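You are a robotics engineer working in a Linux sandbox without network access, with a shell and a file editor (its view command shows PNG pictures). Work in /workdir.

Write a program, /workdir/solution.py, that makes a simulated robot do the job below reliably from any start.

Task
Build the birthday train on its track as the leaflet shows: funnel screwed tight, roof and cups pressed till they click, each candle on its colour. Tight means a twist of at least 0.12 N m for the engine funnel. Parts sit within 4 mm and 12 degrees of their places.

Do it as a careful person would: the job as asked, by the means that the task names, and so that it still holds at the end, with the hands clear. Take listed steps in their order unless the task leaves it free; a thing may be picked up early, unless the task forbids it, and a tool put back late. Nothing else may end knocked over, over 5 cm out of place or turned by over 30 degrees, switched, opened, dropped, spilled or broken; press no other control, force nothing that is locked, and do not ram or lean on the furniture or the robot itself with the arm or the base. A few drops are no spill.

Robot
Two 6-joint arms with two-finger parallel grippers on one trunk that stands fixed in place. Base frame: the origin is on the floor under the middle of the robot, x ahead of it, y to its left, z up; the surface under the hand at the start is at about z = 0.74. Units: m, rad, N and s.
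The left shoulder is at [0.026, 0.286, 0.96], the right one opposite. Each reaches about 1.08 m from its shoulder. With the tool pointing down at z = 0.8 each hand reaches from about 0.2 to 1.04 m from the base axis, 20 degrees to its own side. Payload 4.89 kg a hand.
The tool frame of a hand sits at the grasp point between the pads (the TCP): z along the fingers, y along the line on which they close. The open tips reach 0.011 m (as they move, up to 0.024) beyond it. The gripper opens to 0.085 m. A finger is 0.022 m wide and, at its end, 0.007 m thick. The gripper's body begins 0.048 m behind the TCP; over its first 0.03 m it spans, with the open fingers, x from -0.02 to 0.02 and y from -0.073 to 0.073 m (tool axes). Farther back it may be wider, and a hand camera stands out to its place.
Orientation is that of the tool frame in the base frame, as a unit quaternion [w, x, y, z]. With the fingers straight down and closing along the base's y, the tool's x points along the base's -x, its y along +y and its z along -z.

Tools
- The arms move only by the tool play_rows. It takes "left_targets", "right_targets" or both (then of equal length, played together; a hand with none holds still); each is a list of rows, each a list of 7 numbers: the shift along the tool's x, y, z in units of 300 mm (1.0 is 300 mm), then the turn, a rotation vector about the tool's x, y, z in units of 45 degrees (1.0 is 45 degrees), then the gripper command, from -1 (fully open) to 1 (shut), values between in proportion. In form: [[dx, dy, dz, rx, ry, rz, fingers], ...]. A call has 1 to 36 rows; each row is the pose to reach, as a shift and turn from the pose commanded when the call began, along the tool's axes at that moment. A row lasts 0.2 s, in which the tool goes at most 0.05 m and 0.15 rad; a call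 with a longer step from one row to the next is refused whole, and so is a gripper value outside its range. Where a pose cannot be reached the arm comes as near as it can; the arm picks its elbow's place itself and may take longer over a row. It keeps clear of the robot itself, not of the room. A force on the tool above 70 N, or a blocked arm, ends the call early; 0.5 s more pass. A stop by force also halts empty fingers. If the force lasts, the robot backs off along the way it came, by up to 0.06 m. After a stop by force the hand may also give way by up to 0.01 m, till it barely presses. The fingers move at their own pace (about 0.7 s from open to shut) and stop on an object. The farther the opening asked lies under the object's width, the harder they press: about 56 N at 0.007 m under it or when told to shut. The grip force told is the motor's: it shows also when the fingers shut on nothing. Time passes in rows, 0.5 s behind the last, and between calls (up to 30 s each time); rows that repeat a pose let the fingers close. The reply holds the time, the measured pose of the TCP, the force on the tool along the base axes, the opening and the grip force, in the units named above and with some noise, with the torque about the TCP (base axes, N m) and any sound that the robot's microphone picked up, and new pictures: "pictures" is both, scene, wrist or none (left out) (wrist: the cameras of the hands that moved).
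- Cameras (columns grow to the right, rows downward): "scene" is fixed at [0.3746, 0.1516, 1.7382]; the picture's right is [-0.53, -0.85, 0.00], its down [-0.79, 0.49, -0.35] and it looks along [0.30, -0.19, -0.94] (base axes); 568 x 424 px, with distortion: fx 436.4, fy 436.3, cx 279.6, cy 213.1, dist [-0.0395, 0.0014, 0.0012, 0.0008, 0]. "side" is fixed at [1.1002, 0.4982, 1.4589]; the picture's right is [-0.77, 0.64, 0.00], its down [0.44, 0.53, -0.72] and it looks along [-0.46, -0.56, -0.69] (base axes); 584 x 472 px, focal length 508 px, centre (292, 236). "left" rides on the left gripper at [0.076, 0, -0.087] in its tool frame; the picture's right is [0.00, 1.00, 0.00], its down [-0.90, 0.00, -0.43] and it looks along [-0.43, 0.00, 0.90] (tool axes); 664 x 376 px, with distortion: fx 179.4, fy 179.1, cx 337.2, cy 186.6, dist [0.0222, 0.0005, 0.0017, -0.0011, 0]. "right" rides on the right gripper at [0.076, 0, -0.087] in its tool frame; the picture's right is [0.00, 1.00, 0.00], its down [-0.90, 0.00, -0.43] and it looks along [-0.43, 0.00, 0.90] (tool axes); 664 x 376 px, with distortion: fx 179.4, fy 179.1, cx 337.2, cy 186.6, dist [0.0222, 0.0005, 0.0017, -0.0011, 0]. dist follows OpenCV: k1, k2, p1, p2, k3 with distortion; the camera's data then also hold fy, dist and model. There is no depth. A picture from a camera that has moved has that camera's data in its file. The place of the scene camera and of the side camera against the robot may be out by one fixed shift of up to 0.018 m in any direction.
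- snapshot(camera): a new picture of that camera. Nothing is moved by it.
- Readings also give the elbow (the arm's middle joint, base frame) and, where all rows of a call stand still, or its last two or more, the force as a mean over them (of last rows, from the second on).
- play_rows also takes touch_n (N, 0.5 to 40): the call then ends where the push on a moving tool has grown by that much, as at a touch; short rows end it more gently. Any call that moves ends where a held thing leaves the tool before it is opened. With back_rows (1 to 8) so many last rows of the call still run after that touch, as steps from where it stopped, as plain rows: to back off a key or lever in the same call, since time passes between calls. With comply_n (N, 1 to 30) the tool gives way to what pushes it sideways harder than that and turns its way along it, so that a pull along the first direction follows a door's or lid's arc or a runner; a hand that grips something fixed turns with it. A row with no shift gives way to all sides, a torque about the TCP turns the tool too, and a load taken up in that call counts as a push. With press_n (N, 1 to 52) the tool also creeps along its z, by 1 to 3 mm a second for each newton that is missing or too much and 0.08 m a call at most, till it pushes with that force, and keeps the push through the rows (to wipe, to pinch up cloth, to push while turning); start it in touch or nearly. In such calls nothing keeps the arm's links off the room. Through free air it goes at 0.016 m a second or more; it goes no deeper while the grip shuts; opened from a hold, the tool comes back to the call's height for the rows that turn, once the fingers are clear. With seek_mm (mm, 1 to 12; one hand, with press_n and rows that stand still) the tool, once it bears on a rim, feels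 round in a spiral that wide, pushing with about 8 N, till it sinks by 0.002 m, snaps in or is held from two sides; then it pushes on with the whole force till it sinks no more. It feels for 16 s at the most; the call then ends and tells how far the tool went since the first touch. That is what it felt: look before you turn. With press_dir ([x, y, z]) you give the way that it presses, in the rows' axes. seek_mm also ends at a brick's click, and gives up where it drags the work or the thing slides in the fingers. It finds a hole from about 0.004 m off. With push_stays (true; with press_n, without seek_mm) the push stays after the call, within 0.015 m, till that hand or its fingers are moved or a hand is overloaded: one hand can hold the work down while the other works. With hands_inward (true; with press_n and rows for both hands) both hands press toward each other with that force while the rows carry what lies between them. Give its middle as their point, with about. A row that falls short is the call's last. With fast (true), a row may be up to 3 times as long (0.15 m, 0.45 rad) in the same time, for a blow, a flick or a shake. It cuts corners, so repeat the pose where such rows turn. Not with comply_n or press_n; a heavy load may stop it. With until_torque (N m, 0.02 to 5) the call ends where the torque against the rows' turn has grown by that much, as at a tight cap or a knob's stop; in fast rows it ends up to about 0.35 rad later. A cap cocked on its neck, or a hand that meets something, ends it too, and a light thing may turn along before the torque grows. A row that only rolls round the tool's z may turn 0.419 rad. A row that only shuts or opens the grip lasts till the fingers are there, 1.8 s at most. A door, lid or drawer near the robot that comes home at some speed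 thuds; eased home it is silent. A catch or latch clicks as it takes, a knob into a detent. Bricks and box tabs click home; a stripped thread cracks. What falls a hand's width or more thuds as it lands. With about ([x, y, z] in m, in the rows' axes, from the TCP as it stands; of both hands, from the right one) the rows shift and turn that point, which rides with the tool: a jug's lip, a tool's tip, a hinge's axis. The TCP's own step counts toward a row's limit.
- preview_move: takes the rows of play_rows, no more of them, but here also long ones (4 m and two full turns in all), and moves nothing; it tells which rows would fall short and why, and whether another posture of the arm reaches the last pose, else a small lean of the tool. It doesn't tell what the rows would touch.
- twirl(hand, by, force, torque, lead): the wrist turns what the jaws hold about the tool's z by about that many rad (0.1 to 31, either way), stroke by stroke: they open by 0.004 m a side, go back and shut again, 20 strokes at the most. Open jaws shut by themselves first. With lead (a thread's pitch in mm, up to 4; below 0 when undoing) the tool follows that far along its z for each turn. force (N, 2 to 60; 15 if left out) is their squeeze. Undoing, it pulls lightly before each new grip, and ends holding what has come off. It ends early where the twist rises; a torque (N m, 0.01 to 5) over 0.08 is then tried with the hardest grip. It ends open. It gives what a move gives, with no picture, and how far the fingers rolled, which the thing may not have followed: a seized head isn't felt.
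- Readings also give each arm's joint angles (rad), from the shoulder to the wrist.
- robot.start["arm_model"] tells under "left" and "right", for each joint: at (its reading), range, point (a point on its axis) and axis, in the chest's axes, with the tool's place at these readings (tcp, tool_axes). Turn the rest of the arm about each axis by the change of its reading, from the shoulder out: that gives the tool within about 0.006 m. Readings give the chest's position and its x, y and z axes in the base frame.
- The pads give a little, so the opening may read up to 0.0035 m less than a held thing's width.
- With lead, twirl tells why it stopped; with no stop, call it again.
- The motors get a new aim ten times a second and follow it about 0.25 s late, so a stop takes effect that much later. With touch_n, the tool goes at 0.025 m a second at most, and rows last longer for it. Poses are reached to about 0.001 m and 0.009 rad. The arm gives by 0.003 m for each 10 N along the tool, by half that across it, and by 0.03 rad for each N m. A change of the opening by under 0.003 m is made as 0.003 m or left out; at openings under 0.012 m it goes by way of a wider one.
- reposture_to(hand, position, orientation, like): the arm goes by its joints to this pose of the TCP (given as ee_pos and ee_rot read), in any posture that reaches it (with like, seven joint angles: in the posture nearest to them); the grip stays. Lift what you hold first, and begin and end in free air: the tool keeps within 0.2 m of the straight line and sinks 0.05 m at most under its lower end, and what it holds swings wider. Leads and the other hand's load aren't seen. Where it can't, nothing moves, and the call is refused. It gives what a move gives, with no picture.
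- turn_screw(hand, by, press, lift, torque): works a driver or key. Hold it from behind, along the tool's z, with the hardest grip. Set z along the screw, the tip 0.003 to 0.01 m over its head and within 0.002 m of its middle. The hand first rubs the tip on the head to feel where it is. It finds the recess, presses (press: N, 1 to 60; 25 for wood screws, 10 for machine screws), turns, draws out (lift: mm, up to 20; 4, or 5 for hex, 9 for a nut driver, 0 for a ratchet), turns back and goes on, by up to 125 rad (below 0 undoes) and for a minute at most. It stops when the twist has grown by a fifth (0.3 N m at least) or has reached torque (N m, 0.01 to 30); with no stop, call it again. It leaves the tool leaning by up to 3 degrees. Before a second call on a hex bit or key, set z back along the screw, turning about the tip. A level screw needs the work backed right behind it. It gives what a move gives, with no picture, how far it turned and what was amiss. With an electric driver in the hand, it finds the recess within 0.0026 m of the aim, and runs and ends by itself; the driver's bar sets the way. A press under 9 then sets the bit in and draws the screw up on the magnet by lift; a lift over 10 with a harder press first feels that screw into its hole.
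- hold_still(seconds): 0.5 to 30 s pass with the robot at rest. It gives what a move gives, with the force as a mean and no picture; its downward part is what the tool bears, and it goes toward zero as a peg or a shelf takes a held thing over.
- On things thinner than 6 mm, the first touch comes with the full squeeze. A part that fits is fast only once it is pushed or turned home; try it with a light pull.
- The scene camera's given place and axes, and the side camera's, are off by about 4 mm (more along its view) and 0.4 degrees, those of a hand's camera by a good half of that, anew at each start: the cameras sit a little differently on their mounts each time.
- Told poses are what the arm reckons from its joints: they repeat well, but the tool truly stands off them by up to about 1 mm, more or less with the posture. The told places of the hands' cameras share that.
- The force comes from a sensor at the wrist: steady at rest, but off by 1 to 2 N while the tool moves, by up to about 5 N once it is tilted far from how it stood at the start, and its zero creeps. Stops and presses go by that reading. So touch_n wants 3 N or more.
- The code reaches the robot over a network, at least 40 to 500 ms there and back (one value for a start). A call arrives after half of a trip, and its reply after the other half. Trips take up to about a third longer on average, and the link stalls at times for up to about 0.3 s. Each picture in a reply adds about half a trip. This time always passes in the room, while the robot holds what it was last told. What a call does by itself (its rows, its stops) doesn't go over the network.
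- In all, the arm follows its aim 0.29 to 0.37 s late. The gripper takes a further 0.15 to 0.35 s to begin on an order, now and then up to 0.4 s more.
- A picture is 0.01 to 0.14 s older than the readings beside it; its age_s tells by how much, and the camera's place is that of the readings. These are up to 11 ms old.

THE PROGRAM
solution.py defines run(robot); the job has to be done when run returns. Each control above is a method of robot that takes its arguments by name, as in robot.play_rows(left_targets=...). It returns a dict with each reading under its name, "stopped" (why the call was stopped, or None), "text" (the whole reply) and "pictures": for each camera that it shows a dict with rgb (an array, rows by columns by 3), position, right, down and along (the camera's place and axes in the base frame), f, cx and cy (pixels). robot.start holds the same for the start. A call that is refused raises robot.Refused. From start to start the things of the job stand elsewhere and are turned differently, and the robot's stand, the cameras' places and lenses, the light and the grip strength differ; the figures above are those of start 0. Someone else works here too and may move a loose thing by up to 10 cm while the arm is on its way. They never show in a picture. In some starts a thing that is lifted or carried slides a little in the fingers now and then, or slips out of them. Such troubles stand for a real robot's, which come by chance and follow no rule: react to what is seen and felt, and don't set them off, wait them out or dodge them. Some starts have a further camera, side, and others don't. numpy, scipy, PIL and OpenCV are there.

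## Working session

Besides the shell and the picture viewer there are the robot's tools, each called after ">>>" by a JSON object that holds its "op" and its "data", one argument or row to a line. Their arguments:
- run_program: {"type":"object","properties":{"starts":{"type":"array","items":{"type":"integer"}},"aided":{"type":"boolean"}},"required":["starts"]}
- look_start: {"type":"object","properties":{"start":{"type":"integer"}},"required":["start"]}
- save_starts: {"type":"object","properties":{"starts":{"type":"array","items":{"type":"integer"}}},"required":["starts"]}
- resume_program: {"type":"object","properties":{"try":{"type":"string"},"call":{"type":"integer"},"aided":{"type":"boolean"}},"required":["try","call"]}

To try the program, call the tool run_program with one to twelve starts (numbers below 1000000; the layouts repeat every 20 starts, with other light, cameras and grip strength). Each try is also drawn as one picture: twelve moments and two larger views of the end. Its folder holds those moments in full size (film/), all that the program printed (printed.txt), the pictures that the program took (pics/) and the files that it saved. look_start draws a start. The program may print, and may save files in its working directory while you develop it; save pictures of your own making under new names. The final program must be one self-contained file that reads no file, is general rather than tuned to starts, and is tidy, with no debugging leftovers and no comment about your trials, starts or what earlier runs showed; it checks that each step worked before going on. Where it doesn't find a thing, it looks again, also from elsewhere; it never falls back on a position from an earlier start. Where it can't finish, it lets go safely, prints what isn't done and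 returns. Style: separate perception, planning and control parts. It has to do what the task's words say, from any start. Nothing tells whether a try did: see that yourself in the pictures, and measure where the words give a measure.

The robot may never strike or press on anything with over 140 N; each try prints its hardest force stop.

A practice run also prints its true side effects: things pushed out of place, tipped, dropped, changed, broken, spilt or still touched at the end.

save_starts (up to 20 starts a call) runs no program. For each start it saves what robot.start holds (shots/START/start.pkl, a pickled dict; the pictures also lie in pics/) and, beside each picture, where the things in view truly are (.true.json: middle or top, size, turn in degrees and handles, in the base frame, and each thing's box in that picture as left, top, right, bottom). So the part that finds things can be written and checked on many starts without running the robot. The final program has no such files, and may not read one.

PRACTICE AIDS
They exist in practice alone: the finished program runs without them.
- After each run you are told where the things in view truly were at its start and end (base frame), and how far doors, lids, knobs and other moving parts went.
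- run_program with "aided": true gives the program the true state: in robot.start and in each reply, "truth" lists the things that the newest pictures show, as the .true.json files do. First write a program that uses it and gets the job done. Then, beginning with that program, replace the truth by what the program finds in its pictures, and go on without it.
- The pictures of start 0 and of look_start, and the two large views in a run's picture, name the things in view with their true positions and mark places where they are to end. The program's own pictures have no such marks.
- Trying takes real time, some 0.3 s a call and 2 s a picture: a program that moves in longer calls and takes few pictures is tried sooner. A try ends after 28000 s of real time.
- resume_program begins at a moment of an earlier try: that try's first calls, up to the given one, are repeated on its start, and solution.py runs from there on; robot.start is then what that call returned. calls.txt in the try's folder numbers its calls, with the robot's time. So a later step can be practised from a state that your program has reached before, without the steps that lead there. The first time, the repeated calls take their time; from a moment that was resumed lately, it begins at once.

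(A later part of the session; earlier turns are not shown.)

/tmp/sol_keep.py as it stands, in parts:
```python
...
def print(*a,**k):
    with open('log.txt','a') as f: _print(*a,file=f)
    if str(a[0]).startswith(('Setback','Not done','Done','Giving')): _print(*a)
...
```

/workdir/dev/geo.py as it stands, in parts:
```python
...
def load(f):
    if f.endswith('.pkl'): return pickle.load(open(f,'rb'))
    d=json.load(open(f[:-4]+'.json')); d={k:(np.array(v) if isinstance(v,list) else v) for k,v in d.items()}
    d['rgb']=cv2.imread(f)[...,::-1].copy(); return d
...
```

```bash
cd /workdir && wc -l src/*.py && cat src/f_planning.py
```

```text
   271 src/a_geometry.py
    32 src/b1_gripper.py
   198 src/b_shapes.py
   215 src/c_vision.py
   295 src/d_fitting.py
   321 src/e_world.py
   423 src/f_planning.py
   167 src/g_control.py
   477 src/h_job.py
  2399 total


# =============================================================================
# Planning: reach, routes and grasps
# =============================================================================

FULL_GAP = 0.085
MAX_ROLL = 2.9
MAX_TILT = 62 * DEG
LINK_RADIUS = 0.065
PAD_WIDTH = 0.022
SKEW_PENALTY = 15
LYING_DROP, STOPOVER_LIFT = 4 * MM, 55 * MM
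TALL = 69 * MM


class Setback(Exception):
    """Something did not go as it should; the step can be tried again."""


class NoRoom(Setback):
    """A move was not begun, since things are in its way."""


class NoGrasp(Setback):
    """A part cannot be taken as it lies."""


class Arm:
    """The reach of a six-joint arm. A tool pose is also given by position, direction and roll."""

    def __init__(self, model, chest):
        points, axes = apply(chest, model["point"]), np.array(model["axis"]) @ chest[:3, :3].T
        self.base = points[0]
        self.span = sum(np.linalg.norm(np.cross(points[b] - points[a], axes[1])) for a, b in ((1, 3), (3, 4)))
        self.offset = (points[6] - points[0]) @ axes[1]
        self.link = abs((points[6] - points[4]) @ axes[5])
        self.hand_length = abs((apply(chest, model["tcp"]) - points[5]) @ axes[6])

    def wrist(self, position, direction):
        """The reach that is left, the direction of the wrist's link, and the wrist's two first joints."""
        centre = position - self.hand_length * direction
        x, y, z = centre - self.base
        radial = np.sqrt(max(x * x + y * y - self.offset ** 2, 1e-6))
        pan = np.arctan2(y, x) - np.arctan2(self.offset, radial)
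        out, across = np.array([np.cos(pan), np.sin(pan), 0]), np.array([-np.sin(pan), np.cos(pan), 0])
        link = unit((direction @ out) * UP - direction[2] * out)
        joint = centre - self.link * link
        slack = self.span - np.hypot(radial - self.link * link @ out, z - self.link * link[2])
        return slack, link, np.array([joint, joint - self.offset * across])

    def slack_and_roll(self, T):
        slack, link, _ = self.wrist(T[:3, 3], T[:3, 2])
        return slack, np.arctan2(-link @ T[:3, 1], -link @ T[:3, 0])

    def tool_pose(self, position, direction=-UP, roll=0.0):
        """The pose, drawn in toward the shoulder as far as it takes to reach it."""
        position = np.array(position, float)
        for _ in range(4):
            slack, link, _ = self.wrist(position, direction)
            if slack > 3 * MM:
                break
            position += unit((self.base - position) * (1, 1, 0)) * (6 * MM - slack)
        x = turn(-roll * direction) @ -link
        return pose(position, np.column_stack([x, np.cross(direction, x), direction]))

    def within_reach(self, T):
        return self.tool_pose(T[:3, 3], T[:3, 2], self.slack_and_roll(T)[1])

    def between(self, A, B, step):
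        """Poses from A (left out) to B that do not cross the stop of the last joint."""
        rolls = [self.slack_and_roll(T)[1] for T in (A, B)]
        swing = abs(rolls[1] - rolls[0]) + angle_between(A[:3, 2], B[:3, 2])
        count = 1 + int(max(np.linalg.norm(B[:3, 3] - A[:3, 3]), swing / 7) / step)
        poses = []
        for share in np.linspace(0, 1, count + 1)[1:]:
            mix = A + share * (B - A)
            poses.append(self.tool_pose(mix[:3, 3], unit(mix[:3, 2]), rolls[0] + share * (rolls[1] - rolls[0])))
        return poses

    def is_clear(self, T, gap, obstacles, margin, load=None, floor=1.5 * MM):
        """Whether the arm reaches a pose, with hand, wrist and load away from everything."""
        slack, _, joints = self.wrist(T[:3, 3], T[:3, 2])
        headroom = joints[:, 2].min() - LINK_RADIUS - TABLE_Z
        if slack < 2 * MM or headroom < 0.05:
            return False
        if any(solid.is_near(apply(inverse(P), joints), LINK_RADIUS + (0.02 if headroom < 0.1 else 0))
               for solid, P in obstacles if solid.radius > 0.15 or headroom < 0.1):
            return False
        moving = [(hand_shape(round(gap / MM)), T)] + ([(load.solid, T @ load.local)] if load else [])
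        return not any(lowest(solid, P) < TABLE_Z + floor or touches(solid, P, obstacles, margin)
                       for solid, P in moving)

    def route(self, start, goal, gap, obstacles, load=None):
        """The corners of the lowest clear way up, across and down. An empty hand stays above any loose thing."""
        far = np.linalg.norm((goal - start)[:2, 3]) > 0.12
        floor = 0.085 if far and not load else 0.012
        levels = min(start[2, 3], goal[2, 3]) + np.array([0, 0.02, 0.04, 0.06, 0.09, 0.12, 0.16, 0.22, 0.3])
        for margin, back, level in itertools.product((14 * MM, 4 * MM), (0, 0.15), levels):
            A, B = (raised(T, max(level - T[2, 3], 0)) for T in (start, goal))
            corners = [A] + [shifted(T, (-back, 0, 0)) for T in (A, B) if back] + [B]
            across = (T for a, b in zip(corners, corners[1:]) for T in self.between(a, b, 0.02))
            upright = self.between(start, A, 0.02)[:-1] + self.between(B, goal, 0.02)
            if (all(self.is_clear(T, gap, obstacles, margin, load, floor) for T in across)
                    and all(self.is_clear(T, gap, obstacles, 0, load, 0) for T in upright)):
                return corners + [goal]
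        raise NoRoom("there is no clear way for the hand")


class Grasp:
    """The tool's pose in a part's frame.

    A skew grasp gets a part out of a tight spot; the pads then turn it into the `settled` grasp.
    """

    def __init__(self, solid, grip, tool, penalty):
        self.solid, self.grip, self.tool, self.penalty = solid, grip, tool, penalty
        self.width, self.settled = grip.width * MM, self

    def skewed(self, yaw, lean):
        spin = (yaw * UP + lean * np.cross(self.tool[:3, 1], UP)) * DEG
        tool = nudged(self.tool, np.r_[0, 0, 0, spin], np.array(self.grip.point) * MM)
        grasp = Grasp(self.solid, self.grip, tool, self.penalty + SKEW_PENALTY + abs(yaw) / 4 + lean ** 2 / 25)
        angle = np.linalg.norm(spin)
        grasp.width, grasp.settled = self.width / np.cos(angle) + PAD_WIDTH * np.tan(angle), self
        return grasp

    @property
    def pivot(self):
        """The middle of the pads' contact, in the tool frame."""
        return apply(inverse(self.tool), np.array(self.grip.point) * MM)

    def is_sound(self):
        """Whether nothing else of the part stands in the way of the closing fingers."""
        return not touches(hand_shape(round(self.width / MM) + 3), self.tool, [(self.solid, np.eye(4))], 0.1 * MM)


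@functools.lru_cache(None)
def grasps_of(kind):
    """Each grip from all sides: with the pads' middle, with a corner as it may take near the table, or skew."""
    grasps = []
    skews = list(itertools.product((0,) if kind.turns == ROUND else (0, -16, 16, -32, 32), (0, -10, 10, -18, 18)))[1:]
    for grip, angle, side in itertools.product(kind.grips, np.arange(0, 360, 10) * DEG, (1, -1)):
        k = "xyz".index(grip.axis)
        y = side * np.eye(3)[k]
        z = turn(y * angle) @ np.eye(3)[(k + 1) % 3]
        axes = np.column_stack([np.cross(y, z), y, z])
        for aside, depth, penalty in (-8.5, min(grip.depth, 2), 4), (8.5, min(grip.depth, 2), 4), (0, grip.depth, 0):
            position = (grip.point + axes @ (aside, 0, depth)) * MM - tip_of(grip.width * MM) * z
            grasps.append(Grasp(kind.solid, grip, pose(position, axes), grip.penalty + penalty))
        if grip.penalty < 2:
            grasps += [grasps[-1].skewed(*skew) for skew in skews]
    return sorted(grasps, key=lambda grasp: grasp.penalty)


def backed(tool, height):
    """A tool pose drawn up by some height, in the plane of its pads."""
    up = UP - tool[:3, 1] * tool[2, 1]
    return shifted(tool, height * up / up[2])


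def clear_height(solid, T, obstacles):
    """How far a part has to rise to be free of what it sits in."""
    return next((h for h in np.arange(2, 100, 2) * MM if not touches(solid, raised(T, h), obstacles, 0.1 * MM)), 0.1)


@dataclass
class Hold:
    """One way to hold a part where it is or will be: `part` is its pose, turned within its symmetry."""
    cost: float
    part: np.ndarray
    tool: np.ndarray
    lift: float
    opening: float = 0.0


class Station:
    """A pose of a part, and the ways in which the hands can hold it there; to be turned, only along its axis."""

    def __init__(self, part, T, obstacles, plays, turned=False):
        self.part, self.obstacles, self.plays, self.turned = part, obstacles, plays, turned
        self.poses = T @ np.array(part.kind.symmetries)
        self.options, self.checked, self.snags = {}, {}, ()

    def lift(self):
        return clear_height(self.part.solid, self.poses[0], self.obstacles) + 14 * MM

    def holds(self, hand, grasp):
        """The holds within reach, cheapest first."""
        key = hand, grasp
        if key not in self.options:
            holds = []
            tools = self.poses @ grasp.tool
            tilts = np.arccos(np.clip(-tools[:, 2, 2], -1, 1))
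            steep = (tilts < MAX_TILT) & (np.abs(tools[:, 2, 1]) < 0.7)
            steep &= not self.turned or np.abs(grasp.tool[:2, 2:]).max() < 1 * MM
            for T, tool, tilt in zip(self.poses[steep], tools[steep], tilts[steep]):
                slack, roll = hand.arm.slack_and_roll(raised(tool, self.lift))
                if slack > 4 * MM and abs(roll) < MAX_ROLL:
                    cost = (tilt / (20 * DEG)) ** 2 + 2 * max(-tool[2, 0], 0) + 0.05 * roll ** 2
                    cost += 20 * max(0.04 - slack, 0) + 400 * max(0.012 - slack, 0) - slack
                    cost += 20 * tool[2, 1] ** 2 - 0.5 * hand.is_above(tool)
                    cost += 3 * sum(abs(tool[:3, 1] @ across) > 0.87 for across in self.snags)
                    holds.append(Hold(cost, T, tool, self.lift))
            self.options[key] = sorted(holds, key=lambda hold: hold.cost)
        return self.options[key]

    def least_cost(self, hand, grasp):
        """A lower bound, as far as is known yet, of what holding with a grasp costs."""
        hold = self.checked.get((hand, grasp), next(iter(self.holds(hand, grasp)), None))
        return hold.cost if hold else np.inf

    def clear_hold(self, hand, grasp):
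        """The cheapest hold with room for the open fingers, or None."""
        key = hand, grasp
        if key not in self.checked:
            tries = [(hold.cost + penalty, hold, grasp.width + 2 * play, margin)
                     for hold in self.holds(hand, grasp) for play, margin, penalty in self.plays]
            self.checked[key] = next((Hold(cost, hold.part, hold.tool, hold.lift, gap)
                                      for cost, hold, gap, margin in sorted(tries, key=lambda t: t[0])
                                      if self.has_room(hand.arm, hold, grasp.width, gap, margin)), None)
        return self.checked[key]

    def has_room(self, arm, hold, width, gap, margin):
        way = [(backed(hold.tool, h), g) for h, g in ((0, gap), (0, width), (0.02, gap), (self.lift, gap))]
        opened, itself = hand_shape(round(gap / MM)), [(self.part.solid, hold.part)]
        return (gap <= FULL_GAP and all(arm.is_clear(T, g, self.obstacles, margin) for T, g in way)
                and not any(touches(opened, backed(hold.tool, h), itself, 1 * MM) for h in np.arange(0, 0.06, 0.01)))


@dataclass
class Step:
    """A part goes to a `seat` on a base or the table; a vehicle's eye goes over the pin of the one `ahead`.

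    A part that stops less than `play` above its seat has not caught on a rim. `screwed` is its turn on a thread.
    """
    part: Thing
    base: Thing
    seat: np.ndarray
    play: float = 7 * MM
    finish: str = "rest"
    ahead: Thing = None
    screwed: float = 0.0
    seated: bool = False
    done: bool = False

    @property
    def references(self):
        return [thing for thing in (self.base, self.ahead) if thing]

    def goal(self):
        seat = self.seat.copy()
        if self.ahead:
            pin = apply(inverse(self.base.pose) @ self.ahead.pose, (self.ahead.kind.coupling, 0, 0))
            coupled = pin[0] + self.part.kind.coupling
            seat[:2, 3] = np.clip(seat[0, 3], coupled - 0.25 * MM, coupled + 0.25 * MM), 0.6 * pin[1]
        return self.base.pose @ seat if self.base else seat


def steps_of(world, wagon_colours, figure_colours):
    """The steps of the leaflet, in its order."""
    track, chassis = world.track, world.chassis
    wagons = [world.wagons[colour] for colour in wagon_colours]
    steps = [Step(chassis, track, at(62, 0, 11), 2 * MM),
             Step(world.cab, chassis, at(32, 0, 22), 5 * MM, "slide"),
             Step(world.boiler, chassis, at(-22, 0, 22), 5 * MM, "slide"),
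             Step(world.funnel, chassis, at(-22, 0, 52.3), 4.5 * MM, "screw"),
             Step(world.roof, chassis, at(32, 0, 62), 3.5 * MM, "click")]
    steps += [Step(wagon, track, at(164 + 80 * k, 0, 11), 2 * MM, ahead=ahead)
              for k, (wagon, ahead) in enumerate(zip(wagons, [chassis] + wagons))]
    steps += [Step(cup, wagon, at(0, 0, 17.2), 4 * MM, "click") for cup, wagon in zip(world.cups, wagons)]
    steps += [Step(world.candles[colour], cup, at(0, 0, 3)) for colour, cup in zip(wagon_colours, world.cups)]
    slots = list(zip(figure_colours, TRACK_SLOTS))
    return steps + [Step(world.figures[colour], track, at(*slot), 9 * MM) for colour, slot in reversed(slots)]


@dataclass
class Transfer:
    """One hand takes a part and carries out a step with it."""
    cost: float
    step: Step
    hand: object
    grasp: Grasp
    pick: Hold
    place: Hold


class Planner:
    """Chooses hand and grasp, with a stopover where no one grasp serves at both ends."""

    # The play of the open fingers, the margin to other things, and what such a tight fit costs.
    TAKING = (9 * MM, 6 * MM, 0.0), (5 * MM, 3 * MM, 0.7), (3 * MM, 1 * MM, 2.5), (19 * MM, 6 * MM, 2.6)
    LEAVING = (4 * MM, 1.2 * MM, 0.0), (2.5 * MM, 0.8 * MM, 1.0)

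    def __init__(self, world, hands):
        self.world, self.hands = world, hands
        self.snags = []  # The lines along which the open fingers met something at the present part.
        self.tight_spots = []  # Where parts lay that could not be grasped.

    def station(self, part, T, plays, turned=False):
        return Station(part, T, self.world.solids(part), plays, turned)

    def stations_of(self, stopover):
        """Where a part is let go at a stopover, and where it is taken up again.

        Something may have been moved to a free spot, so the hand feels its way down to it from high up.
        """
        part, T = stopover.part, stopover.goal()
        there = self.station(part, T, self.TAKING)
        if not stopover.base:
            there.lift = STOPOVER_LIFT
        return there, there if T[2, 2] > 0.98 else self.station(part, part.kind.settled(T, 2 * LYING_DROP), self.TAKING)

    def direct(self, source, target, step, limit, skew):
        """The cheapest transfer from one station to another with a single grasp, if it costs under a limit."""
        best = None
        for penalty, grasps in itertools.groupby(grasps_of(step.part.kind), lambda grasp: grasp.penalty):
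            if penalty - 1 > limit or (penalty > SKEW_PENALTY and not skew):
                break
            pairs = [(source.least_cost(hand, grasp) + target.least_cost(hand, grasp.settled) + penalty, hand, grasp)
                     for grasp in grasps for hand in self.hands if source.least_cost(hand, grasp) < limit]
            for bound, hand, grasp in sorted(pairs, key=lambda pair: pair[0]):
                pick = bound < limit and grasp.is_sound and source.clear_hold(hand, grasp)
                place = pick and target.clear_hold(hand, grasp.settled)
                if place and pick.cost + place.cost + penalty < limit:
                    limit = pick.cost + place.cost + penalty
                    best = Transfer(limit, step, hand, grasp.settled, pick, place)
        return best

    def poking(self, part, spot, shift=(0, 0, 0)):
        """A hand, and a pose in which its shut fingertips touch a spot and can then be shifted; or None."""
        others = self.world.solids(part)
        hands = sorted(self.hands, key=lambda hand: np.linalg.norm(hand.pose[:3, 3] - spot))
        for tilt, hand in itertools.product((0, 10, 20, 30), hands):
            direction = unit(-UP + np.tan(tilt * DEG) * unit((spot - hand.arm.base) * (1, 1, 0)))
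            for roll in (hand.arm.slack_and_roll(hand.pose)[1], *sorted(np.arange(-2.4, 2.5, 0.3), key=abs)):
                T = hand.arm.tool_pose(spot - tip_of(0) * direction, direction, roll)
                way = line(raised(T, 15 * MM), T, 0.01) + line(T, shifted(T, shift), 0.015)
                if (np.linalg.norm(apply(T, (0, 0, tip_of(0))) - spot) < 1 * MM
                        and abs(hand.arm.slack_and_roll(way[-1])[1]) < MAX_ROLL
                        and all(hand.arm.is_clear(P, 0, others, 1 * MM) for P in [raised(T, 15 * MM)] + way)):
                    return hand, T
        return None

    def dragging(self, part):
        """A hand, its pose on top of a part, and the shift that drags the part to where there is more room."""
        solid, others = part.solid, self.world.solids(part)
        points = apply(part.pose, solid.outline)
        middle = points.mean(0)
        spot = np.r_[middle[:2], points[np.linalg.norm((points - middle)[:, :2], axis=1) < 0.014, 2].max()]
        self.tight_spots.append(middle)

        def merit(shift):
            room = np.min([other.distance(apply(inverse(T), points[::5] + shift)) for other, T in others], axis=0)
            far = np.linalg.norm((middle + shift)[:2] - (0.55, 0))
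            tried = np.exp(-np.linalg.norm(self.tight_spots - (middle + shift), axis=1) / 0.01).sum()
            return np.minimum(room, 0.06).mean() - 0.05 * far - 0.02 * np.linalg.norm(shift) - 0.02 * tried

        def is_free(shift):
            return not touches(solid, shifted(part.pose, shift), others, -2 * MM)

        directions = [turn_z(angle * DEG) @ self.world.track.pose[:3, 0] for angle in range(0, 360, 5)]
        shifts = [shift for direction in directions
                  for shift in itertools.takewhile(is_free, np.outer(np.arange(0.01, 0.3, 0.01), direction))]
        if lowest(solid, part.pose) < TABLE_Z + 4 * MM:
            for shift in sorted(shifts, key=merit, reverse=True)[:200]:
                if poke := self.poking(part, spot, shift):
                    return *poke, shift
        raise Setback(f"the {part.name} can be neither grasped nor dragged")

    def free_spot(self, part, near):
        """A roomy place on the table near a point."""
        xs, ys = np.arange(0.4, 0.8, 0.02), np.arange(-0.4, 0.41, 0.02)
        spots = np.array([(x, y, TABLE_Z + 0.01) for x in xs for y in ys])
        room = np.min([solid.distance(apply(inverse(T), spots)) for solid, T in self.world.solids(part)], axis=0)
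        rank = np.linalg.norm(spots[:, :2] - near, axis=1) + 8 * np.maximum(part.solid.radius + 0.045 - room, 0)
        return spots[rank.argmin()]

    def stopovers(self, part):
        """Steps that only put a part down, the upright ones first, each with what that costs."""
        world, kind = self.world, part.kind
        if part in world.figures.values():
            for slot, facing in itertools.product(TRACK_SLOTS, kind.facings):
                step = Step(part, world.track, at(*slot) @ facing, 9 * MM)
                if all(np.linalg.norm((f.pose - step.goal())[:3, 3]) > 0.02 for f in world.figures.values() if f.known):
                    yield 2, step
        spots = {tuple(self.free_spot(part, (0.58, y))) for y in (0, np.clip(part.middle[1], -0.2, 0.2))}
        for rest in sorted(kind.rests, key=lambda rest: -rest[2, 2]):
            height, lying = highest(part.solid, rest), rest[2, 2] < 0.98
            extra = 10 if height > TALL else 6 if lying else 3
            if rest[2, 2] > part.pose[2, 2] - 0.5:
                for spot in sorted(spots):
                    for T in list(poses_at(kind, rest, spot))[::2]:
                        yield extra, Step(part, None, raised(T, LYING_DROP * lying))

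    def plan(self, step):
        """The first transfer of the cheapest chain that carries out a step."""
        part = step.part
        target = self.station(part, step.goal(), self.LEAVING, step.finish == "screw")
        stopovers = functools.cache(lambda: [(*pair, *self.stations_of(pair[1])) for pair in self.stopovers(part)])

        def chain(source, least_upright, limit):
            skew = source is start
            best = self.direct(source, target, step, limit, skew and part.kind.grips[0].width * MM < THIN)
            limit = best.cost if best else limit
            for extra, stopover, arrival, departure in stopovers() if limit > 6 else ():
                upright = stopover.seat[2, 2]
                first = upright > least_upright and self.direct(source, arrival, stopover, limit - extra, skew)
                rest = first and chain(departure, upright + 0.1, limit - extra - first.cost)
                if rest:
                    first.cost = limit = first.cost + extra + rest.cost
                    best = first
            return best

        start = self.station(part, part.pose, self.TAKING)
        start.snags = self.snags
        for most in (SKEW_PENALTY, 3 * SKEW_PENALTY, np.inf):
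            transfer = chain(start, -2, most)
            if transfer:
                return transfer
        raise NoGrasp(f"no grasp brings the {part.name} to its place")
```

```bash
cd /workdir && cat src/h_job.py
```

```text
# =============================================================================
# Control: both hands
# =============================================================================

ALL_ROUND = (0, 0), (25 * DEG, -2.3), (30 * DEG, -0.9), (30 * DEG, 0.9), (25 * DEG, 2.3)


class Crew:
    """The two hands, moved so that they keep clear of the things and of each other."""

    def __init__(self, link, world):
        self.world = world
        self.hands = [Hand(link, side) for side in ("left", "right")]

    def obstacles(self, hand):
        return self.world.solids(hand.load) + [(h.shape, h.pose) for h in self.hands if h is not hand]

    def is_clear(self, hand, T, margin=15 * MM):
        return hand.arm.is_clear(T, hand.spread, self.obstacles(hand), margin, hand.load, margin)

    def nearest_hand(self, point):
        return max(self.hands, key=lambda hand: hand.arm.wrist(point, -UP)[0])

    def go(self, hand, goal, look=False):
        return hand.follow(hand.arm.route(hand.pose, goal, hand.spread, self.obstacles(hand), hand.load), look)

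    def park(self, *but):
        for hand in self.hands:
            if hand not in but and not is_within(hand.pose, hand.home, 0.02, 0.3):
                self.go(hand, hand.home)

    def bring(self, hand, T, look=False):
        """Move one hand to a pose, with the other one out of its way."""
        self.park(hand)
        return self.go(hand, T, look)

    def look_at(self, target, hand=None, tilt=0.0, roll=0.0, distance=0.17):
        """A picture of a point, from as near as there is room; the tool tilts away from its camera."""
        hand = hand or self.nearest_hand(target)
        self.park(hand)
        if not hand.load:
            hand.asked_gap = FULL_GAP
        direction = hand.arm.tool_pose(target, -UP, roll)[:3, :3] @ (-np.sin(tilt), 0, np.cos(tilt))
        for extra, back in sorted(itertools.product(np.arange(0, 0.3, 0.02), np.arange(0, 0.2, 0.04)), key=sum):
            T = hand.facing(target - (back, 0, 0), direction, roll, distance + extra)
            if self.is_clear(hand, T, 30 * MM):
                return self.go(hand, T, look=True)
        raise NoRoom("there is no room to look")

    def look_round(self, target, distance):
        """Pictures of a point from above and from all sides where there is room."""
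        views = []
        for tilt, roll in ALL_ROUND:
            with contextlib.suppress(NoRoom):
                views.append(self.look_at(target, None, tilt, roll, distance))
        return views

    def look_from_high(self, hand, x, y, tilt=0.0, roll=0.0):
        hand.asked_gap = FULL_GAP
        T = hand.arm.tool_pose((x, y, TABLE_Z + 0.31), turn([0, -tilt * DEG, 0]) @ -UP, roll)
        return self.bring(hand, T, look=True)

    def two_views(self, hand, hover, variant=0, shift=(0, 0, 0)):
        """Pictures from beside a hover pose and from the pose itself, where the hand then stays."""
        self.park(hand)
        offsets = np.roll([(-50, 45, 0), (-50, -45, 0), (-70, 0, 0), (0, 60, 0), (0, -60, 0), (50, 0, 0)], -variant, 0)
        asides = (raised(shifted(hover, hover[:3, :3] @ offset * (MM, MM, 0) + shift), height)
                  for height in (0.015, 0.04, 0.07, 0.1) for offset in offsets)
        aside = itertools.islice((T for T in asides if self.is_clear(hand, T)), 1)
        return [self.go(hand, T, look=True) for T in [*aside, hover]]


# =============================================================================
# Control: looking round
# =============================================================================

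SURVEY = {"left": [(0.5, 0.22, 0), (0.82, 0.3, 0), (0.72, -0.05, 20)], "right": [(0.5, -0.27, 0), (0.82, -0.35, 0)]}
CALIBRATION = (0, -2.3, 0.17), (30 * DEG, -1.1, 0.15), (0, 0, 0.26), (30 * DEG, 1.1, 0.15), (0, 2.3, 0.17)


class Scout:
    """Takes the pictures from which the world is learnt."""

    def __init__(self, crew, world):
        self.crew, self.world = crew, world

    def survey(self):
        """Find all things, and calibrate the cameras."""
        crew, world = self.crew, self.world
        views = {hand: [crew.look_from_high(hand, *place) for place in SURVEY[hand.side]] for hand in crew.hands}
        world.find_missing(sum(views.values(), []))
        log("survey", world)
        sweep = self.sweep()
        while world.missing() and (view := next(sweep, None)):
            world.find_missing([view])
            log("search", world, None, view)
        if not (world.track.known and world.leaflet.known):
            raise Setback("the track or the leaflet cannot be found")
        for hand in crew.hands[::-1]:
            error = self.calibrate(hand)
            for view in views[hand]:
                view.camera = view.camera @ error
        world.measure_all(sum(views.values(), []))
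        for part in world.missing():
            if part.kind.grips:
                with contextlib.suppress(Setback):
                    self.search(part, None)

    def calibrate(self, hand):
        """Correct how the camera sits on the hand, from pictures all round a vehicle; returns the correction."""
        vehicles = [t for t in [self.world.chassis, *self.world.wagons.values()] if t.known]
        vehicles.sort(key=lambda t: np.linalg.norm(t.middle[:2] - (0.55, 0.3 * hand.arm.base[1])))
        for vehicle in vehicles:
            views = [self.crew.look_at(vehicle.middle, hand, *way) for way in CALIBRATION]
            error = self.world.camera_error(vehicle, views)
            log("calibrate", hand, vehicle, views, error)
            if error is not None:
                hand.mount = hand.mount @ error
                return error
            self.world.refresh(views[-1])
        raise Setback(f"the {hand.side} camera cannot be calibrated")

    def read_leaflet(self):
        target = apply(self.world.leaflet.pose, on_leaflet([(260, 50)])[0] * MM)
        for distance in (0.22, 0.17, 0.27):
            view = self.crew.look_at(target, tilt=35 * DEG, distance=distance)
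            orders = self.world.read_leaflet(view)
            log("leaflet", view, orders, self.world)
            if orders:
                return orders
        raise Setback("the leaflet cannot be read")

    def sweep(self):
        """Pictures from all over the table, taken as they are asked for."""
        for roll, x, y in itertools.product((0, 2.4), (0.86, 0.68, 0.48), (-0.42, -0.15, 0.12, 0.38)):
            yield self.crew.look_from_high(self.crew.nearest_hand(np.array([x, y, 1.0])), x, y, 0, roll)

    def search(self, part, near):
        """Look for a lost part, first round a point, then all over the table."""
        crew, world = self.crew, self.world
        distance = 0.15 + part.solid.radius
        if near is not None:
            near = np.array([*near[:2], TABLE_Z + 0.02])
            views = crew.look_round(near, distance)
            for spot in world.sightings(part, views, near, 0.2):
                close = views if np.linalg.norm(spot - near) < 0.04 else crew.look_round(spot, distance)
                if world.find_close(part, close, spot):
                    return
        for spot in world.sightings(part, list(self.sweep()), np.mean(TABLE_AREA, 0), 0.65):
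            if world.find_close(part, crew.look_round(spot, distance), spot):
                return
        raise Setback(f"the {part.name} is not to be seen")

    def look_at_seat(self, step):
        """Look whether a part is at its seat, and how it sits there."""
        part = step.part
        part.put(step.goal(), step.base)
        views = [self.crew.look_at(part.middle, roll=roll) for roll in (-0.8, 0.8)]
        step.seated = self.world.sits(part, views) and step.finish != "screw"
        if not step.seated and not self.world.measure_loose(part, views):
            part.forget()

    def find_again(self, step):
        """Look for the part of a step that went wrong, first where it was last."""
        part = step.part
        part.forget()
        step.seated = False
        near = part.last_seen
        if near is not None and np.linalg.norm((near - step.goal()[:3, 3])[:2]) < 0.04:
            self.look_at_seat(step)
        if not part.known:
            self.search(part, near)

    def inspect(self, steps):
        """Look along the finished train; returns the steps whose parts are not in their places."""
        world = self.world
        spots = apply(world.track.pose, np.array([(x, 20, 50) for x in (60, 220, 370)]) * MM)
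        views = [self.crew.look_at(spot, distance=0.2) for spot in spots]
        log("inspect", world, steps, views)
        loose = [step for step in steps if not step.part.firm]
        for step in loose:
            step.part.put(step.base.pose @ step.seat, step.base)
        doubtful = [step for step in loose if not world.sits(step.part, views)]
        for step in doubtful:
            self.look_at_seat(step)
        return [step for step in doubtful if not step.seated]


# =============================================================================
# Control: the job
# =============================================================================

ATTEMPTS, MOST_TRANSFERS = 8, 6
# Where a figure's slot is felt for, in mm along and across it, the likeliest spots first.
HOPS = sorted(itertools.product(2.2 * np.arange(-4, 5), range(-2, 3)), key=lambda hop: abs(hop[0]) + 1.8 * hop[1] ** 2)
HOP_ROUNDS = [HOPS[:3] + HOPS[first:first + 14] for first in (3, 17, 31)]
# The funnel's thread, and the turn that is asked for at a time and in all.
TWIST, PITCH, THREAD_TURN = 0.2, 1 * MM, 19.0
STROKES_TURN, MOST_TURN = 5.2, 45.0


def persist(action, remedy):
    """Do something; after a setback, apply the remedy and try again."""
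    for attempt in range(ATTEMPTS):
        try:
            if attempt:
                remedy()
            return action()
        except Setback as setback:
            print(f"Setback: {setback}")
            log("setback")
    raise Setback("too many setbacks")


class Builder:
    """Carries out the steps of the leaflet."""

    def __init__(self, robot):
        self.link, self.world = Link(robot), World()
        self.crew = Crew(self.link, self.world)
        self.scout = Scout(self.crew, self.world)
        self.planner = Planner(self.world, self.crew.hands)
        self.steps, self.taken_from = [], None

    def build(self):
        self.steps = persist(self.prepare, self.let_go)
        self.work_through()
        for step in persist(lambda: self.scout.inspect(self.steps), self.let_go):
            step.done = False
        self.work_through()

    def prepare(self):
        self.scout.survey()
        return steps_of(self.world, *self.scout.read_leaflet())

    def work_through(self):
        for step in self.steps:
            log("begin", self)
            if not step.done:
                persist(functools.partial(self.carry_out, step), functools.partial(self.recover, step))

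    def carry_out(self, step):
        part = step.part
        for _ in range(MOST_TRANSFERS):
            if not part.known:
                self.scout.find_again(step)
            if not step.seated:
                self.advance(step)
        if not step.seated:
            raise Setback(f"the {part.name} gets no nearer to its place")
        if step.finish == "click" and not self.link.clicked:
            self.press_home(part)
        part.firm, step.done = step.finish != "rest", True

    def advance(self, step):
        """Bring a part to its seat, to a stopover, or at least to where it can be grasped."""
        try:
            transfer = self.approach(step)
        except NoGrasp:
            self.drag(step.part)
        else:
            self.take(transfer)
            self.deliver(transfer)

    def recover(self, step):
        self.let_go()
        if not step.part.firm:
            self.scout.find_again(step)

    def let_go(self):
        """Lift the hands clear, and put back what they still hold."""
        for hand in self.crew.hands:
            if hand.load and hand.is_gripping:
                hand.rise()
                T = self.taken_from @ inverse(hand.load.local)
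                self.crew.bring(hand, raised(T, 0.035))
                hand.feel(raised(T, -8 * MM), 2.5 * MM, 4)
            if hand.load:
                hand.load.put(hand.load.pose)
                hand.load = None
            if hand.pose[2, 3] < CLEAR_Z:
                hand.set_gap(min(max(hand.gap + 8 * MM, hand.asked_gap), FULL_GAP))
                hand.rise()

    def withdraw(self):
        persist(self.let_go, lambda: None)
        persist(self.crew.park, self.let_go)

    def approach(self, step):
        """Hover over the part and measure it from close by; returns the transfer to make from there."""
        part, world = step.part, self.world
        if any(thing.base is part for thing in world.things):
            raise Setback(f"the {part.name} cannot be moved with parts on it")
        transfer = self.planner.plan(step)
        for variant in range(4):
            hand, spot = transfer.hand, part.middle
            hand.asked_gap = transfer.pick.opening
            views = self.crew.two_views(hand, hand.over(part, transfer.pick.tool), variant)
            world.refresh(views[-1])
            seen = world.measure_loose(part, views)
            log("pick", part, views, seen, world)
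            if not seen and np.linalg.norm(part.middle - spot) < 5 * MM:
                raise Setback(f"the {part.name} is not where it was")
            transfer = self.planner.plan(step)
            if seen and transfer.hand is hand and hand.is_above(transfer.pick.tool):
                return transfer
        raise Setback(f"the {part.name} cannot be approached")

    def take(self, transfer):
        hand, hold, part = transfer.hand, transfer.pick, transfer.step.part
        hand.asked_gap = hold.opening
        hand.follow([hand.over(part, hold.tool, 8 * MM)])
        if hand.feel(hold.tool, 5 * MM, 6):
            self.planner.snags.append(hold.tool[:3, 1])
            raise Setback(f"the fingers met something on the way to the {part.name}")
        hand.set_gap(max(transfer.grasp.width - 9 * MM, 0))
        log("grip", hand, transfer)
        held = hold.tool @ inverse(transfer.grasp.tool)
        widest = transfer.grasp.width if is_within(held, hold.part, np.inf, 1 * DEG) else hold.opening - 6 * MM
        if not transfer.grasp.width - 2.5 * MM < hand.gap < widest + 2.5 * MM:
            raise Setback(f"the {part.name} is not between the fingers")
        across = hand.pose[:3, 1]
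        part.put(shifted(held, across * (across @ (hand.pose - hold.tool)[:3, 3])), hand)
        hand.load, self.taken_from, self.planner.snags = part, hold.part, []

    def deliver(self, transfer):
        """Put the held part in its place, let go, and check that it sits. What is on its thread is not lifted."""
        step, hand = transfer.step, transfer.hand
        part, turned = step.part, inverse(step.goal()) @ transfer.place.part
        if not (step.screwed and is_within(part.pose, step.goal(), 6 * MM, np.pi)):
            self.carry(transfer, turned)
        hand.load = None
        part.put(step.goal() @ turned, step.base)
        if step.finish == "screw":
            self.screw(hand, step)
        step.seated = part.firm = step.finish == "screw" or (step.finish == "click" and self.link.clicked)
        hand.set_gap(max(transfer.place.opening, hand.gap + 4 * MM))
        view = hand.follow([hand.over(part, hand.pose)], look=True)
        step.seated = part.firm or self.world.sits(part, [view])
        in_doubt = transfer.pick.part[2, 2] < 0.98 and highest(part.solid, part.pose) < TABLE_Z + TALL
        if not step.base and (in_doubt or not step.seated):
            part.forget()
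        elif not step.seated:
            raise Setback(f"the {part.name} does not sit in its place")

    def carry(self, transfer, turned):
        """Lift the held part, take it to its seat and insert it there."""
        step, hand = transfer.step, transfer.hand
        hand.follow([raised(hand.pose, transfer.pick.lift)])
        self.link.clicked, step.screwed = False, 0.0

        def seated():
            return step.goal() @ turned @ inverse(step.part.local)

        for attempt in range(3):
            if not self.aim(transfer, raised(seated(), transfer.place.lift), attempt):
                self.world.refresh(self.crew.look_at(step.goal()[:3, 3], hand, distance=0.27))
            elif self.insert(transfer, seated(), attempt):
                return
        raise Setback(f"the {step.part.name} does not go in")

    def aim(self, transfer, hover, variant):
        """Hover over the seat, and measure it and the part in the fingers; tells whether the seat was seen."""
        step, hand, world = transfer.step, transfer.hand, self.world
        if not step.base:
            world.measure_held(step.part, self.crew.bring(hand, hover, look=True), transfer.grasp)
            return True
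        views = self.crew.two_views(hand, hover, variant, -0.05 * step.goal()[:3, 0] * bool(step.ahead))
        if not world.measure_held(step.part, views[-1], transfer.grasp):
            raise Setback(f"the {step.part.name} does not sit well in the fingers")
        seen = world.measure(step.references, views, ON_TABLE, step.goal()[:3, 3])
        log("target", step, views, seen, world)
        return seen

    def insert(self, transfer, seated, attempt):
        """Put the held part into its seat, or else lift it again; tells whether it sits.

        A tall figure would swing in the fingers if it were dragged round a rim, so it hops from spot to spot.
        """
        step, hand, lift = transfer.step, transfer.hand, transfer.place.lift
        spots, remedies = [seated], []
        if step.base and step.part in self.world.figures.values():
            across, others = seated[:3, 1], self.world.solids(step.part)
            spots = [shifted(seated, (a * np.cross(across, UP) + b * across) * MM) for a, b in HOP_ROUNDS[attempt]]
            spots, remedies = [T for T in spots if not touches(hand.shape, T, others, -2 * MM)], [{}]
        elif step.base and not step.part.kind.coupling:
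            remedies = [{}, {"seek_mm": 3 + 2 * attempt}]
        for spot in spots:
            hand.move(raised(spot, lift))
            if self.lower(hand, step, spot, list(remedies)):
                return True
            hand.follow([raised(hand.pose, spot[2, 3] + lift - hand.pose[2, 3])])
        return False

    def lower(self, hand, step, seated, remedies):
        """Lower the part until it sits, with one way of pressing after another if it catches; tells whether it sits."""
        def height():
            return hand.pose[2, 3] - seated[2, 3]

        sure = 3 * MM if remedies and step.finish == "rest" else step.play
        while True:
            before = height()
            hand.feel(raised(seated, -step.play), 2.5 * MM, 5)
            log("felt", hand, seated)
            stuck = height() > before - 1.5 * MM
            if height() < sure or (stuck and not remedies):
                return height() < step.play and np.linalg.norm((hand.pose - seated)[:2, 3]) < 4.5 * MM
            if stuck:
                hand.press(8, **remedies.pop(0))
                log("sought", hand, seated)

    def poke(self, hand, touch):
        """Lower the shut fingertips until they touch."""
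        hand.set_gap(0)
        self.crew.bring(hand, raised(touch, 8 * MM))
        hand.move(raised(touch, 8 * MM))
        hand.feel(raised(touch, -3 * MM), 2.5 * MM, 4)
        log("felt", hand, touch)

    def drag(self, part):
        """Drag a part over the table under the shut fingertips; it is then to be looked for anew."""
        hand, touch, shift = self.planner.dragging(part)
        self.poke(hand, touch)
        hand.press(6, shift=shift)
        log("dragged", hand, shifted(touch, shift), shift)
        part.put(shifted(part.pose, shift))
        part.forget()
        hand.rise()

    def press_home(self, part):
        """Press on a part with shut fingers, ever harder, until it clicks."""
        poke = self.planner.poking(part, apply(part.pose, (0, 0, part.solid.high[2])))
        if not poke:
            raise Setback(f"the {part.name} cannot be pressed")
        hand, touch = poke
        self.poke(hand, touch)
        direction = -UP
        for force in (12, 20, 28, 36, 44, 52):
            if not self.link.clicked:
                hand.press(force, direction)
                log("pressed", hand, touch)
                direction = direction + 0.5 * hand.force * (1, 1, 0) / force
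        hand.follow([raised(touch, 15 * MM)])
        if not self.link.clicked:
            raise Setback(f"the {part.name} does not click")

    def screw(self, hand, step):
        """Screw a part tight. The hand drifts as it twirls, so it returns to the axis every few strokes.

        A part that jams early, or whose thread never takes, is undone, to be put on anew.
        """
        start, before, tight = hand.pose, step.screwed, False
        while not tight and step.screwed < MOST_TURN:
            sunk = min(step.screwed - before, THREAD_TURN) / (2 * np.pi) * PITCH
            hand.move(hand.arm.tool_pose(start[:3, 3] - sunk * UP, start[:3, 2], hand.arm.slack_and_roll(hand.pose)[1]))
            rolled, tight = hand.twirl(STROKES_TURN, PITCH, TWIST)
            log("twirled", hand, start)
            step.screwed += rolled
            if hand.gap < THIN or not (rolled or tight):
                raise Setback(f"the fingers lost the {step.part.name}")
        if not tight or step.screwed < THREAD_TURN / 2:
            hand.twirl(-min(step.screwed + 3, THREAD_TURN), -PITCH, 2 * TWIST)
            step.screwed = 0.0
            raise Setback(f"the {step.part.name} does not run on its thread")


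def run(robot):
    builder = Builder(robot)
    for stage in (builder.build, builder.withdraw):
        try:
            stage()
        except Exception as trouble:  # Whatever went wrong, the hands are still to let go and withdraw.
            print(f"Giving up: {trouble!r}")
    undone = [step.part.name for step in builder.steps if not step.done] if builder.steps else ["the whole train"]
    print(f"Not done: {', '.join(undone)}" if undone else "Done: the train is built")
```

```bash
cd /workdir && python - <<'E'
from PIL import Image
d='runs/042_start5018/pics/'
names=['041_left','043_left','049_left','052_left','053_left','082_left']
W,H=664,376
im=Image.new('RGB',(W*2,H*3))
for i,n in enumerate(names):
    im.paste(Image.open(d+n+'.png').convert('RGB'),((i%2)*W,(i//2)*H))
im.save('/tmp/m5018.png')
E
```

```text
(no output)
```

View /tmp/m5018.png

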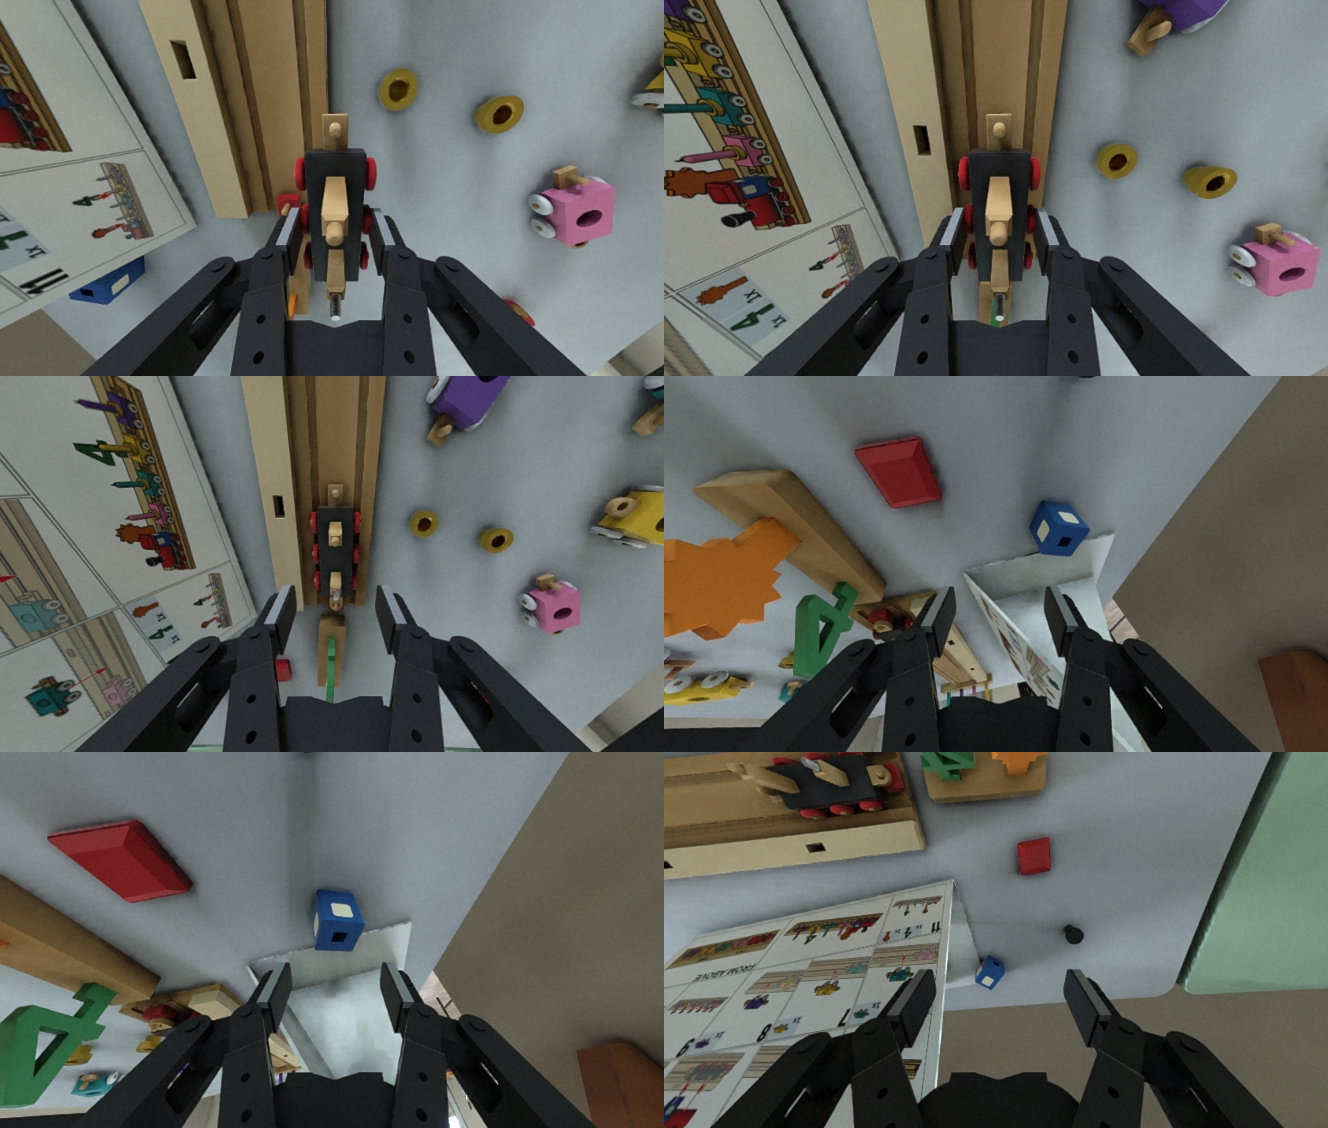

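```bash
cd /workdir && python - <<'E'
from PIL import Image
import json
d='runs/042_start5018/pics/'
names=['059_left','060_left','061_left','063_left','064_left','065_left']
W,H=664,376
im=Image.new('RGB',(W*2,H*3))
for i,n in enumerate(names):
    im.paste(Image.open(d+n+'.png').convert('RGB'),((i%2)*W,(i//2)*H))
    j=json.load(open(d+n+'.json'));print(n,{k:j[k] for k in j if k in('position','along','t')})
im.save('/tmp/m5018.png')
E
cat src/g_control.py
```

```text
059_left {'position': [0.9749, 0.2994, 0.9702], 'along': [0.0802, -0.7303, -0.6783]}
060_left {'position': [0.8522, 0.2147, 1.0205], 'along': [0.4301, -0.0394, -0.902]}
061_left {'position': [0.9414, 0.3123, 0.9438], 'along': [-0.5181, -0.5733, -0.6347]}
063_left {'position': [0.8679, 0.3005, 0.9174], 'along': [0.4748, -0.6746, -0.5652]}
064_left {'position': [0.82, 0.0729, 0.962], 'along': [0.6149, 0.5507, -0.5646]}
065_left {'position': [0.9029, 0.1246, 0.9434], 'along': [-0.4143, 0.6512, -0.6358]}


# =============================================================================
# Control: one hand
# =============================================================================

CLEAR_Z = TABLE_Z + 0.14
MOST_ROWS = 36


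def tool_of(reading, side):
    w, x, y, z = reading[f"{side}_ee_rot"]
    return pose(reading[f"{side}_ee_pos"], Rotation.from_quat([x, y, z, w]).as_matrix())


def camera_of(picture):
    u, _, vt = np.linalg.svd(np.column_stack([picture["right"], picture["down"], picture["along"]]))
    return pose(picture["position"], u @ vt)


class Link:
    """The connection to the robot, its newest readings, and whether a click was heard."""

    def __init__(self, robot):
        self.robot, self.reading, self.clicked = robot, robot.start, False

    def call(self, name, **arguments):
        try:
            self.reading = getattr(self.robot, name)(**arguments)
        except self.robot.Refused as refusal:
            raise Setback(f"the robot refused {name}: {refusal}") from refusal
        self.clicked |= bool(re.search("heard.*(snap|click)", self.reading["text"]))
        return self.reading


class Hand:
    """One arm with its gripper and camera."""
    known = True

    def __init__(self, link, side):
        start = link.reading
        self.link, self.side = link, side
        self.arm = Arm(start["arm_model"][side], pose(start["chest position"], np.array(start["chest axes"]).T))
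        self.mount = inverse(self.pose) @ camera_of(start["pictures"][side])
        self.told_mount = self.mount[:3, :3]
        self.home = self.arm.tool_pose((0.42, np.copysign(0.52, self.arm.base[1]), TABLE_Z + 0.33))
        self.asked_gap, self.load = FULL_GAP, None

    @property
    def pose(self):
        return tool_of(self.link.reading, self.side)

    @property
    def gap(self):
        return self.link.reading[f"{self.side}_finger_gap"]

    @property
    def force(self):
        return np.array(self.link.reading[f"{self.side}_force"])

    @property
    def spread(self):
        """The widest that the fingers are or are about to be."""
        return max(self.gap, self.asked_gap)

    @property
    def shape(self):
        return hand_shape(round(self.spread / MM))

    @property
    def is_gripping(self):
        return self.gap > self.asked_gap + 2 * MM

    def over(self, part, tool, room=0.02):
        """The tool pose over `tool` at which the fingertips are clear of a part."""
        return self.arm.within_reach(backed(tool, highest(part.solid, part.pose) + room - lowest(self.shape, tool)))

    def is_above(self, T):
        return abs(T[2, 1]) < 0.8 and is_within(self.pose, backed(T, self.pose[2, 3] - T[2, 3]), 0.025, 12 * DEG)

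    def play(self, poses, **options):
        """Go through tool poses in one call; tells why it stopped early, if it did."""
        steps = inverse(self.pose) @ np.array(poses)
        fingers = float(np.clip(1 - 2 * self.asked_gap / FULL_GAP, -1, 1))
        rows = [[*(T[:3, 3] / 0.3).tolist(), *(rotvec_of(T) / (45 * DEG)).tolist(), fingers] for T in steps]
        stopped = self.link.call("play_rows", **{f"{self.side}_targets": rows}, **options)["stopped"]
        if self.load and not self.is_gripping:
            raise Setback(f"the {self.load.name} slipped out of the fingers")
        return stopped

    def follow(self, corners, look=False):
        """Go from corner to corner through free air; may end with a picture, which it returns."""
        fast = self.load is None
        rows, last = [], self.pose
        for corner in corners:
            across = np.linalg.norm((corner - last)[:2, 3]) > 0.03 or not is_within(last, corner, np.inf, 0.3)
            limits = (0.09, 0.3) if fast and across else (0.045, 0.135)
            if not is_within(last, corner, 0.2 * MM, 0.1 * DEG):
                rows += thinned([last] + self.arm.between(last, corner, 6 * MM), *limits)
                rows += rows[-1:]
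                last = corner
        rows += [rows[-1] if rows else last] * (look or not rows)
        while rows:
            chunk = list(itertools.takewhile(lambda T: is_within(self.pose, T, np.inf, 2.6), rows[:MOST_ROWS]))
            rows = rows[len(chunk):]
            stopped = self.play(chunk, fast=fast, pictures="wrist" if look and not rows else "none")
            if stopped:
                raise Setback(f"the {self.side} hand was stopped: {stopped}")
        return self.view() if look else None

    def rise(self):
        self.follow([self.arm.within_reach(raised(self.pose, max(CLEAR_Z + 5 * MM - self.pose[2, 3], 0)))])

    def move(self, goal):
        """A short move, corrected until the hand stands at the goal."""
        for _ in range(2):
            if not is_within(self.pose, goal, 0.4 * MM, 0.3 * DEG):
                self.follow([goal])

    def feel(self, goal, step, force):
        """Move straight until the goal or a touch; tells whether something was touched."""
        rows = line(self.pose, goal, step)
        return any(self.play(rows[k:k + MOST_ROWS], touch_n=force) for k in range(0, len(rows), MOST_ROWS))

    def press(self, force, direction=-UP, shift=None, **options):
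        """Push with a force for a moment, and then on while the tool is shifted."""
        rows = [self.pose] * 5 + ([] if shift is None else line(self.pose, shifted(self.pose, shift), 0.01))
        self.play(rows, press_n=force, press_dir=(unit(direction) @ self.pose[:3, :3]).tolist(), **options)

    def twirl(self, angle, lead, torque):
        """Turn a part on its thread; tells how far the fingers rolled, and whether the torque was reached."""
        text = self.link.call("twirl", hand=self.side, by=angle, force=20, torque=torque, lead=lead / MM)["text"]
        self.asked_gap = self.gap
        rolled = re.search(r"fingers rolled: (-?[\d.]+)", text)
        return float(rolled[1]) if rolled else 0.0, "torque asked" in text

    def set_gap(self, gap):
        if abs(gap - self.asked_gap) > 0.5 * MM:
            self.asked_gap = gap
            self.play([self.pose])

    def view(self):
        picture = self.link.reading["pictures"][self.side]
        tool = pose(self.pose[:3, 3], camera_of(picture)[:3, :3] @ self.told_mount.T)
        view = View(picture, tool @ self.mount, [(finger_shapes(round(self.gap / MM)), tool)])
        if self.load:
            view.blockers.append((self.load.solid, self.load.pose))
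        return view

    def facing(self, target, direction, roll, distance, angle=10 * DEG):
        """The tool pose from which the camera sees a point, `angle` off the tool's axis toward the fingers."""
        T = self.arm.tool_pose(target - 0.1 * direction, direction, roll)
        sight = self.mount[:3, 3] + distance * np.array([-np.sin(angle), 0, np.cos(angle)])
        return self.arm.tool_pose(target - T[:3, :3] @ sight, direction, self.arm.slack_and_roll(T)[1])


def is_within(A, B, distance, angle):
    return np.linalg.norm((A - B)[:3, 3]) <= distance and (A[:3, :3] * B[:3, :3]).sum() >= 1 + 2 * np.cos(angle)


def thinned(path, distance, angle):
    """The fewest poses of a dense path (its start left out) whose steps keep within limits."""
    kept = [path[0]]
    for T, following in zip(path[1:], path[2:]):
        if not is_within(kept[-1], following, distance, angle):
            kept.append(T)
    return kept[1:] + path[-1:]
```

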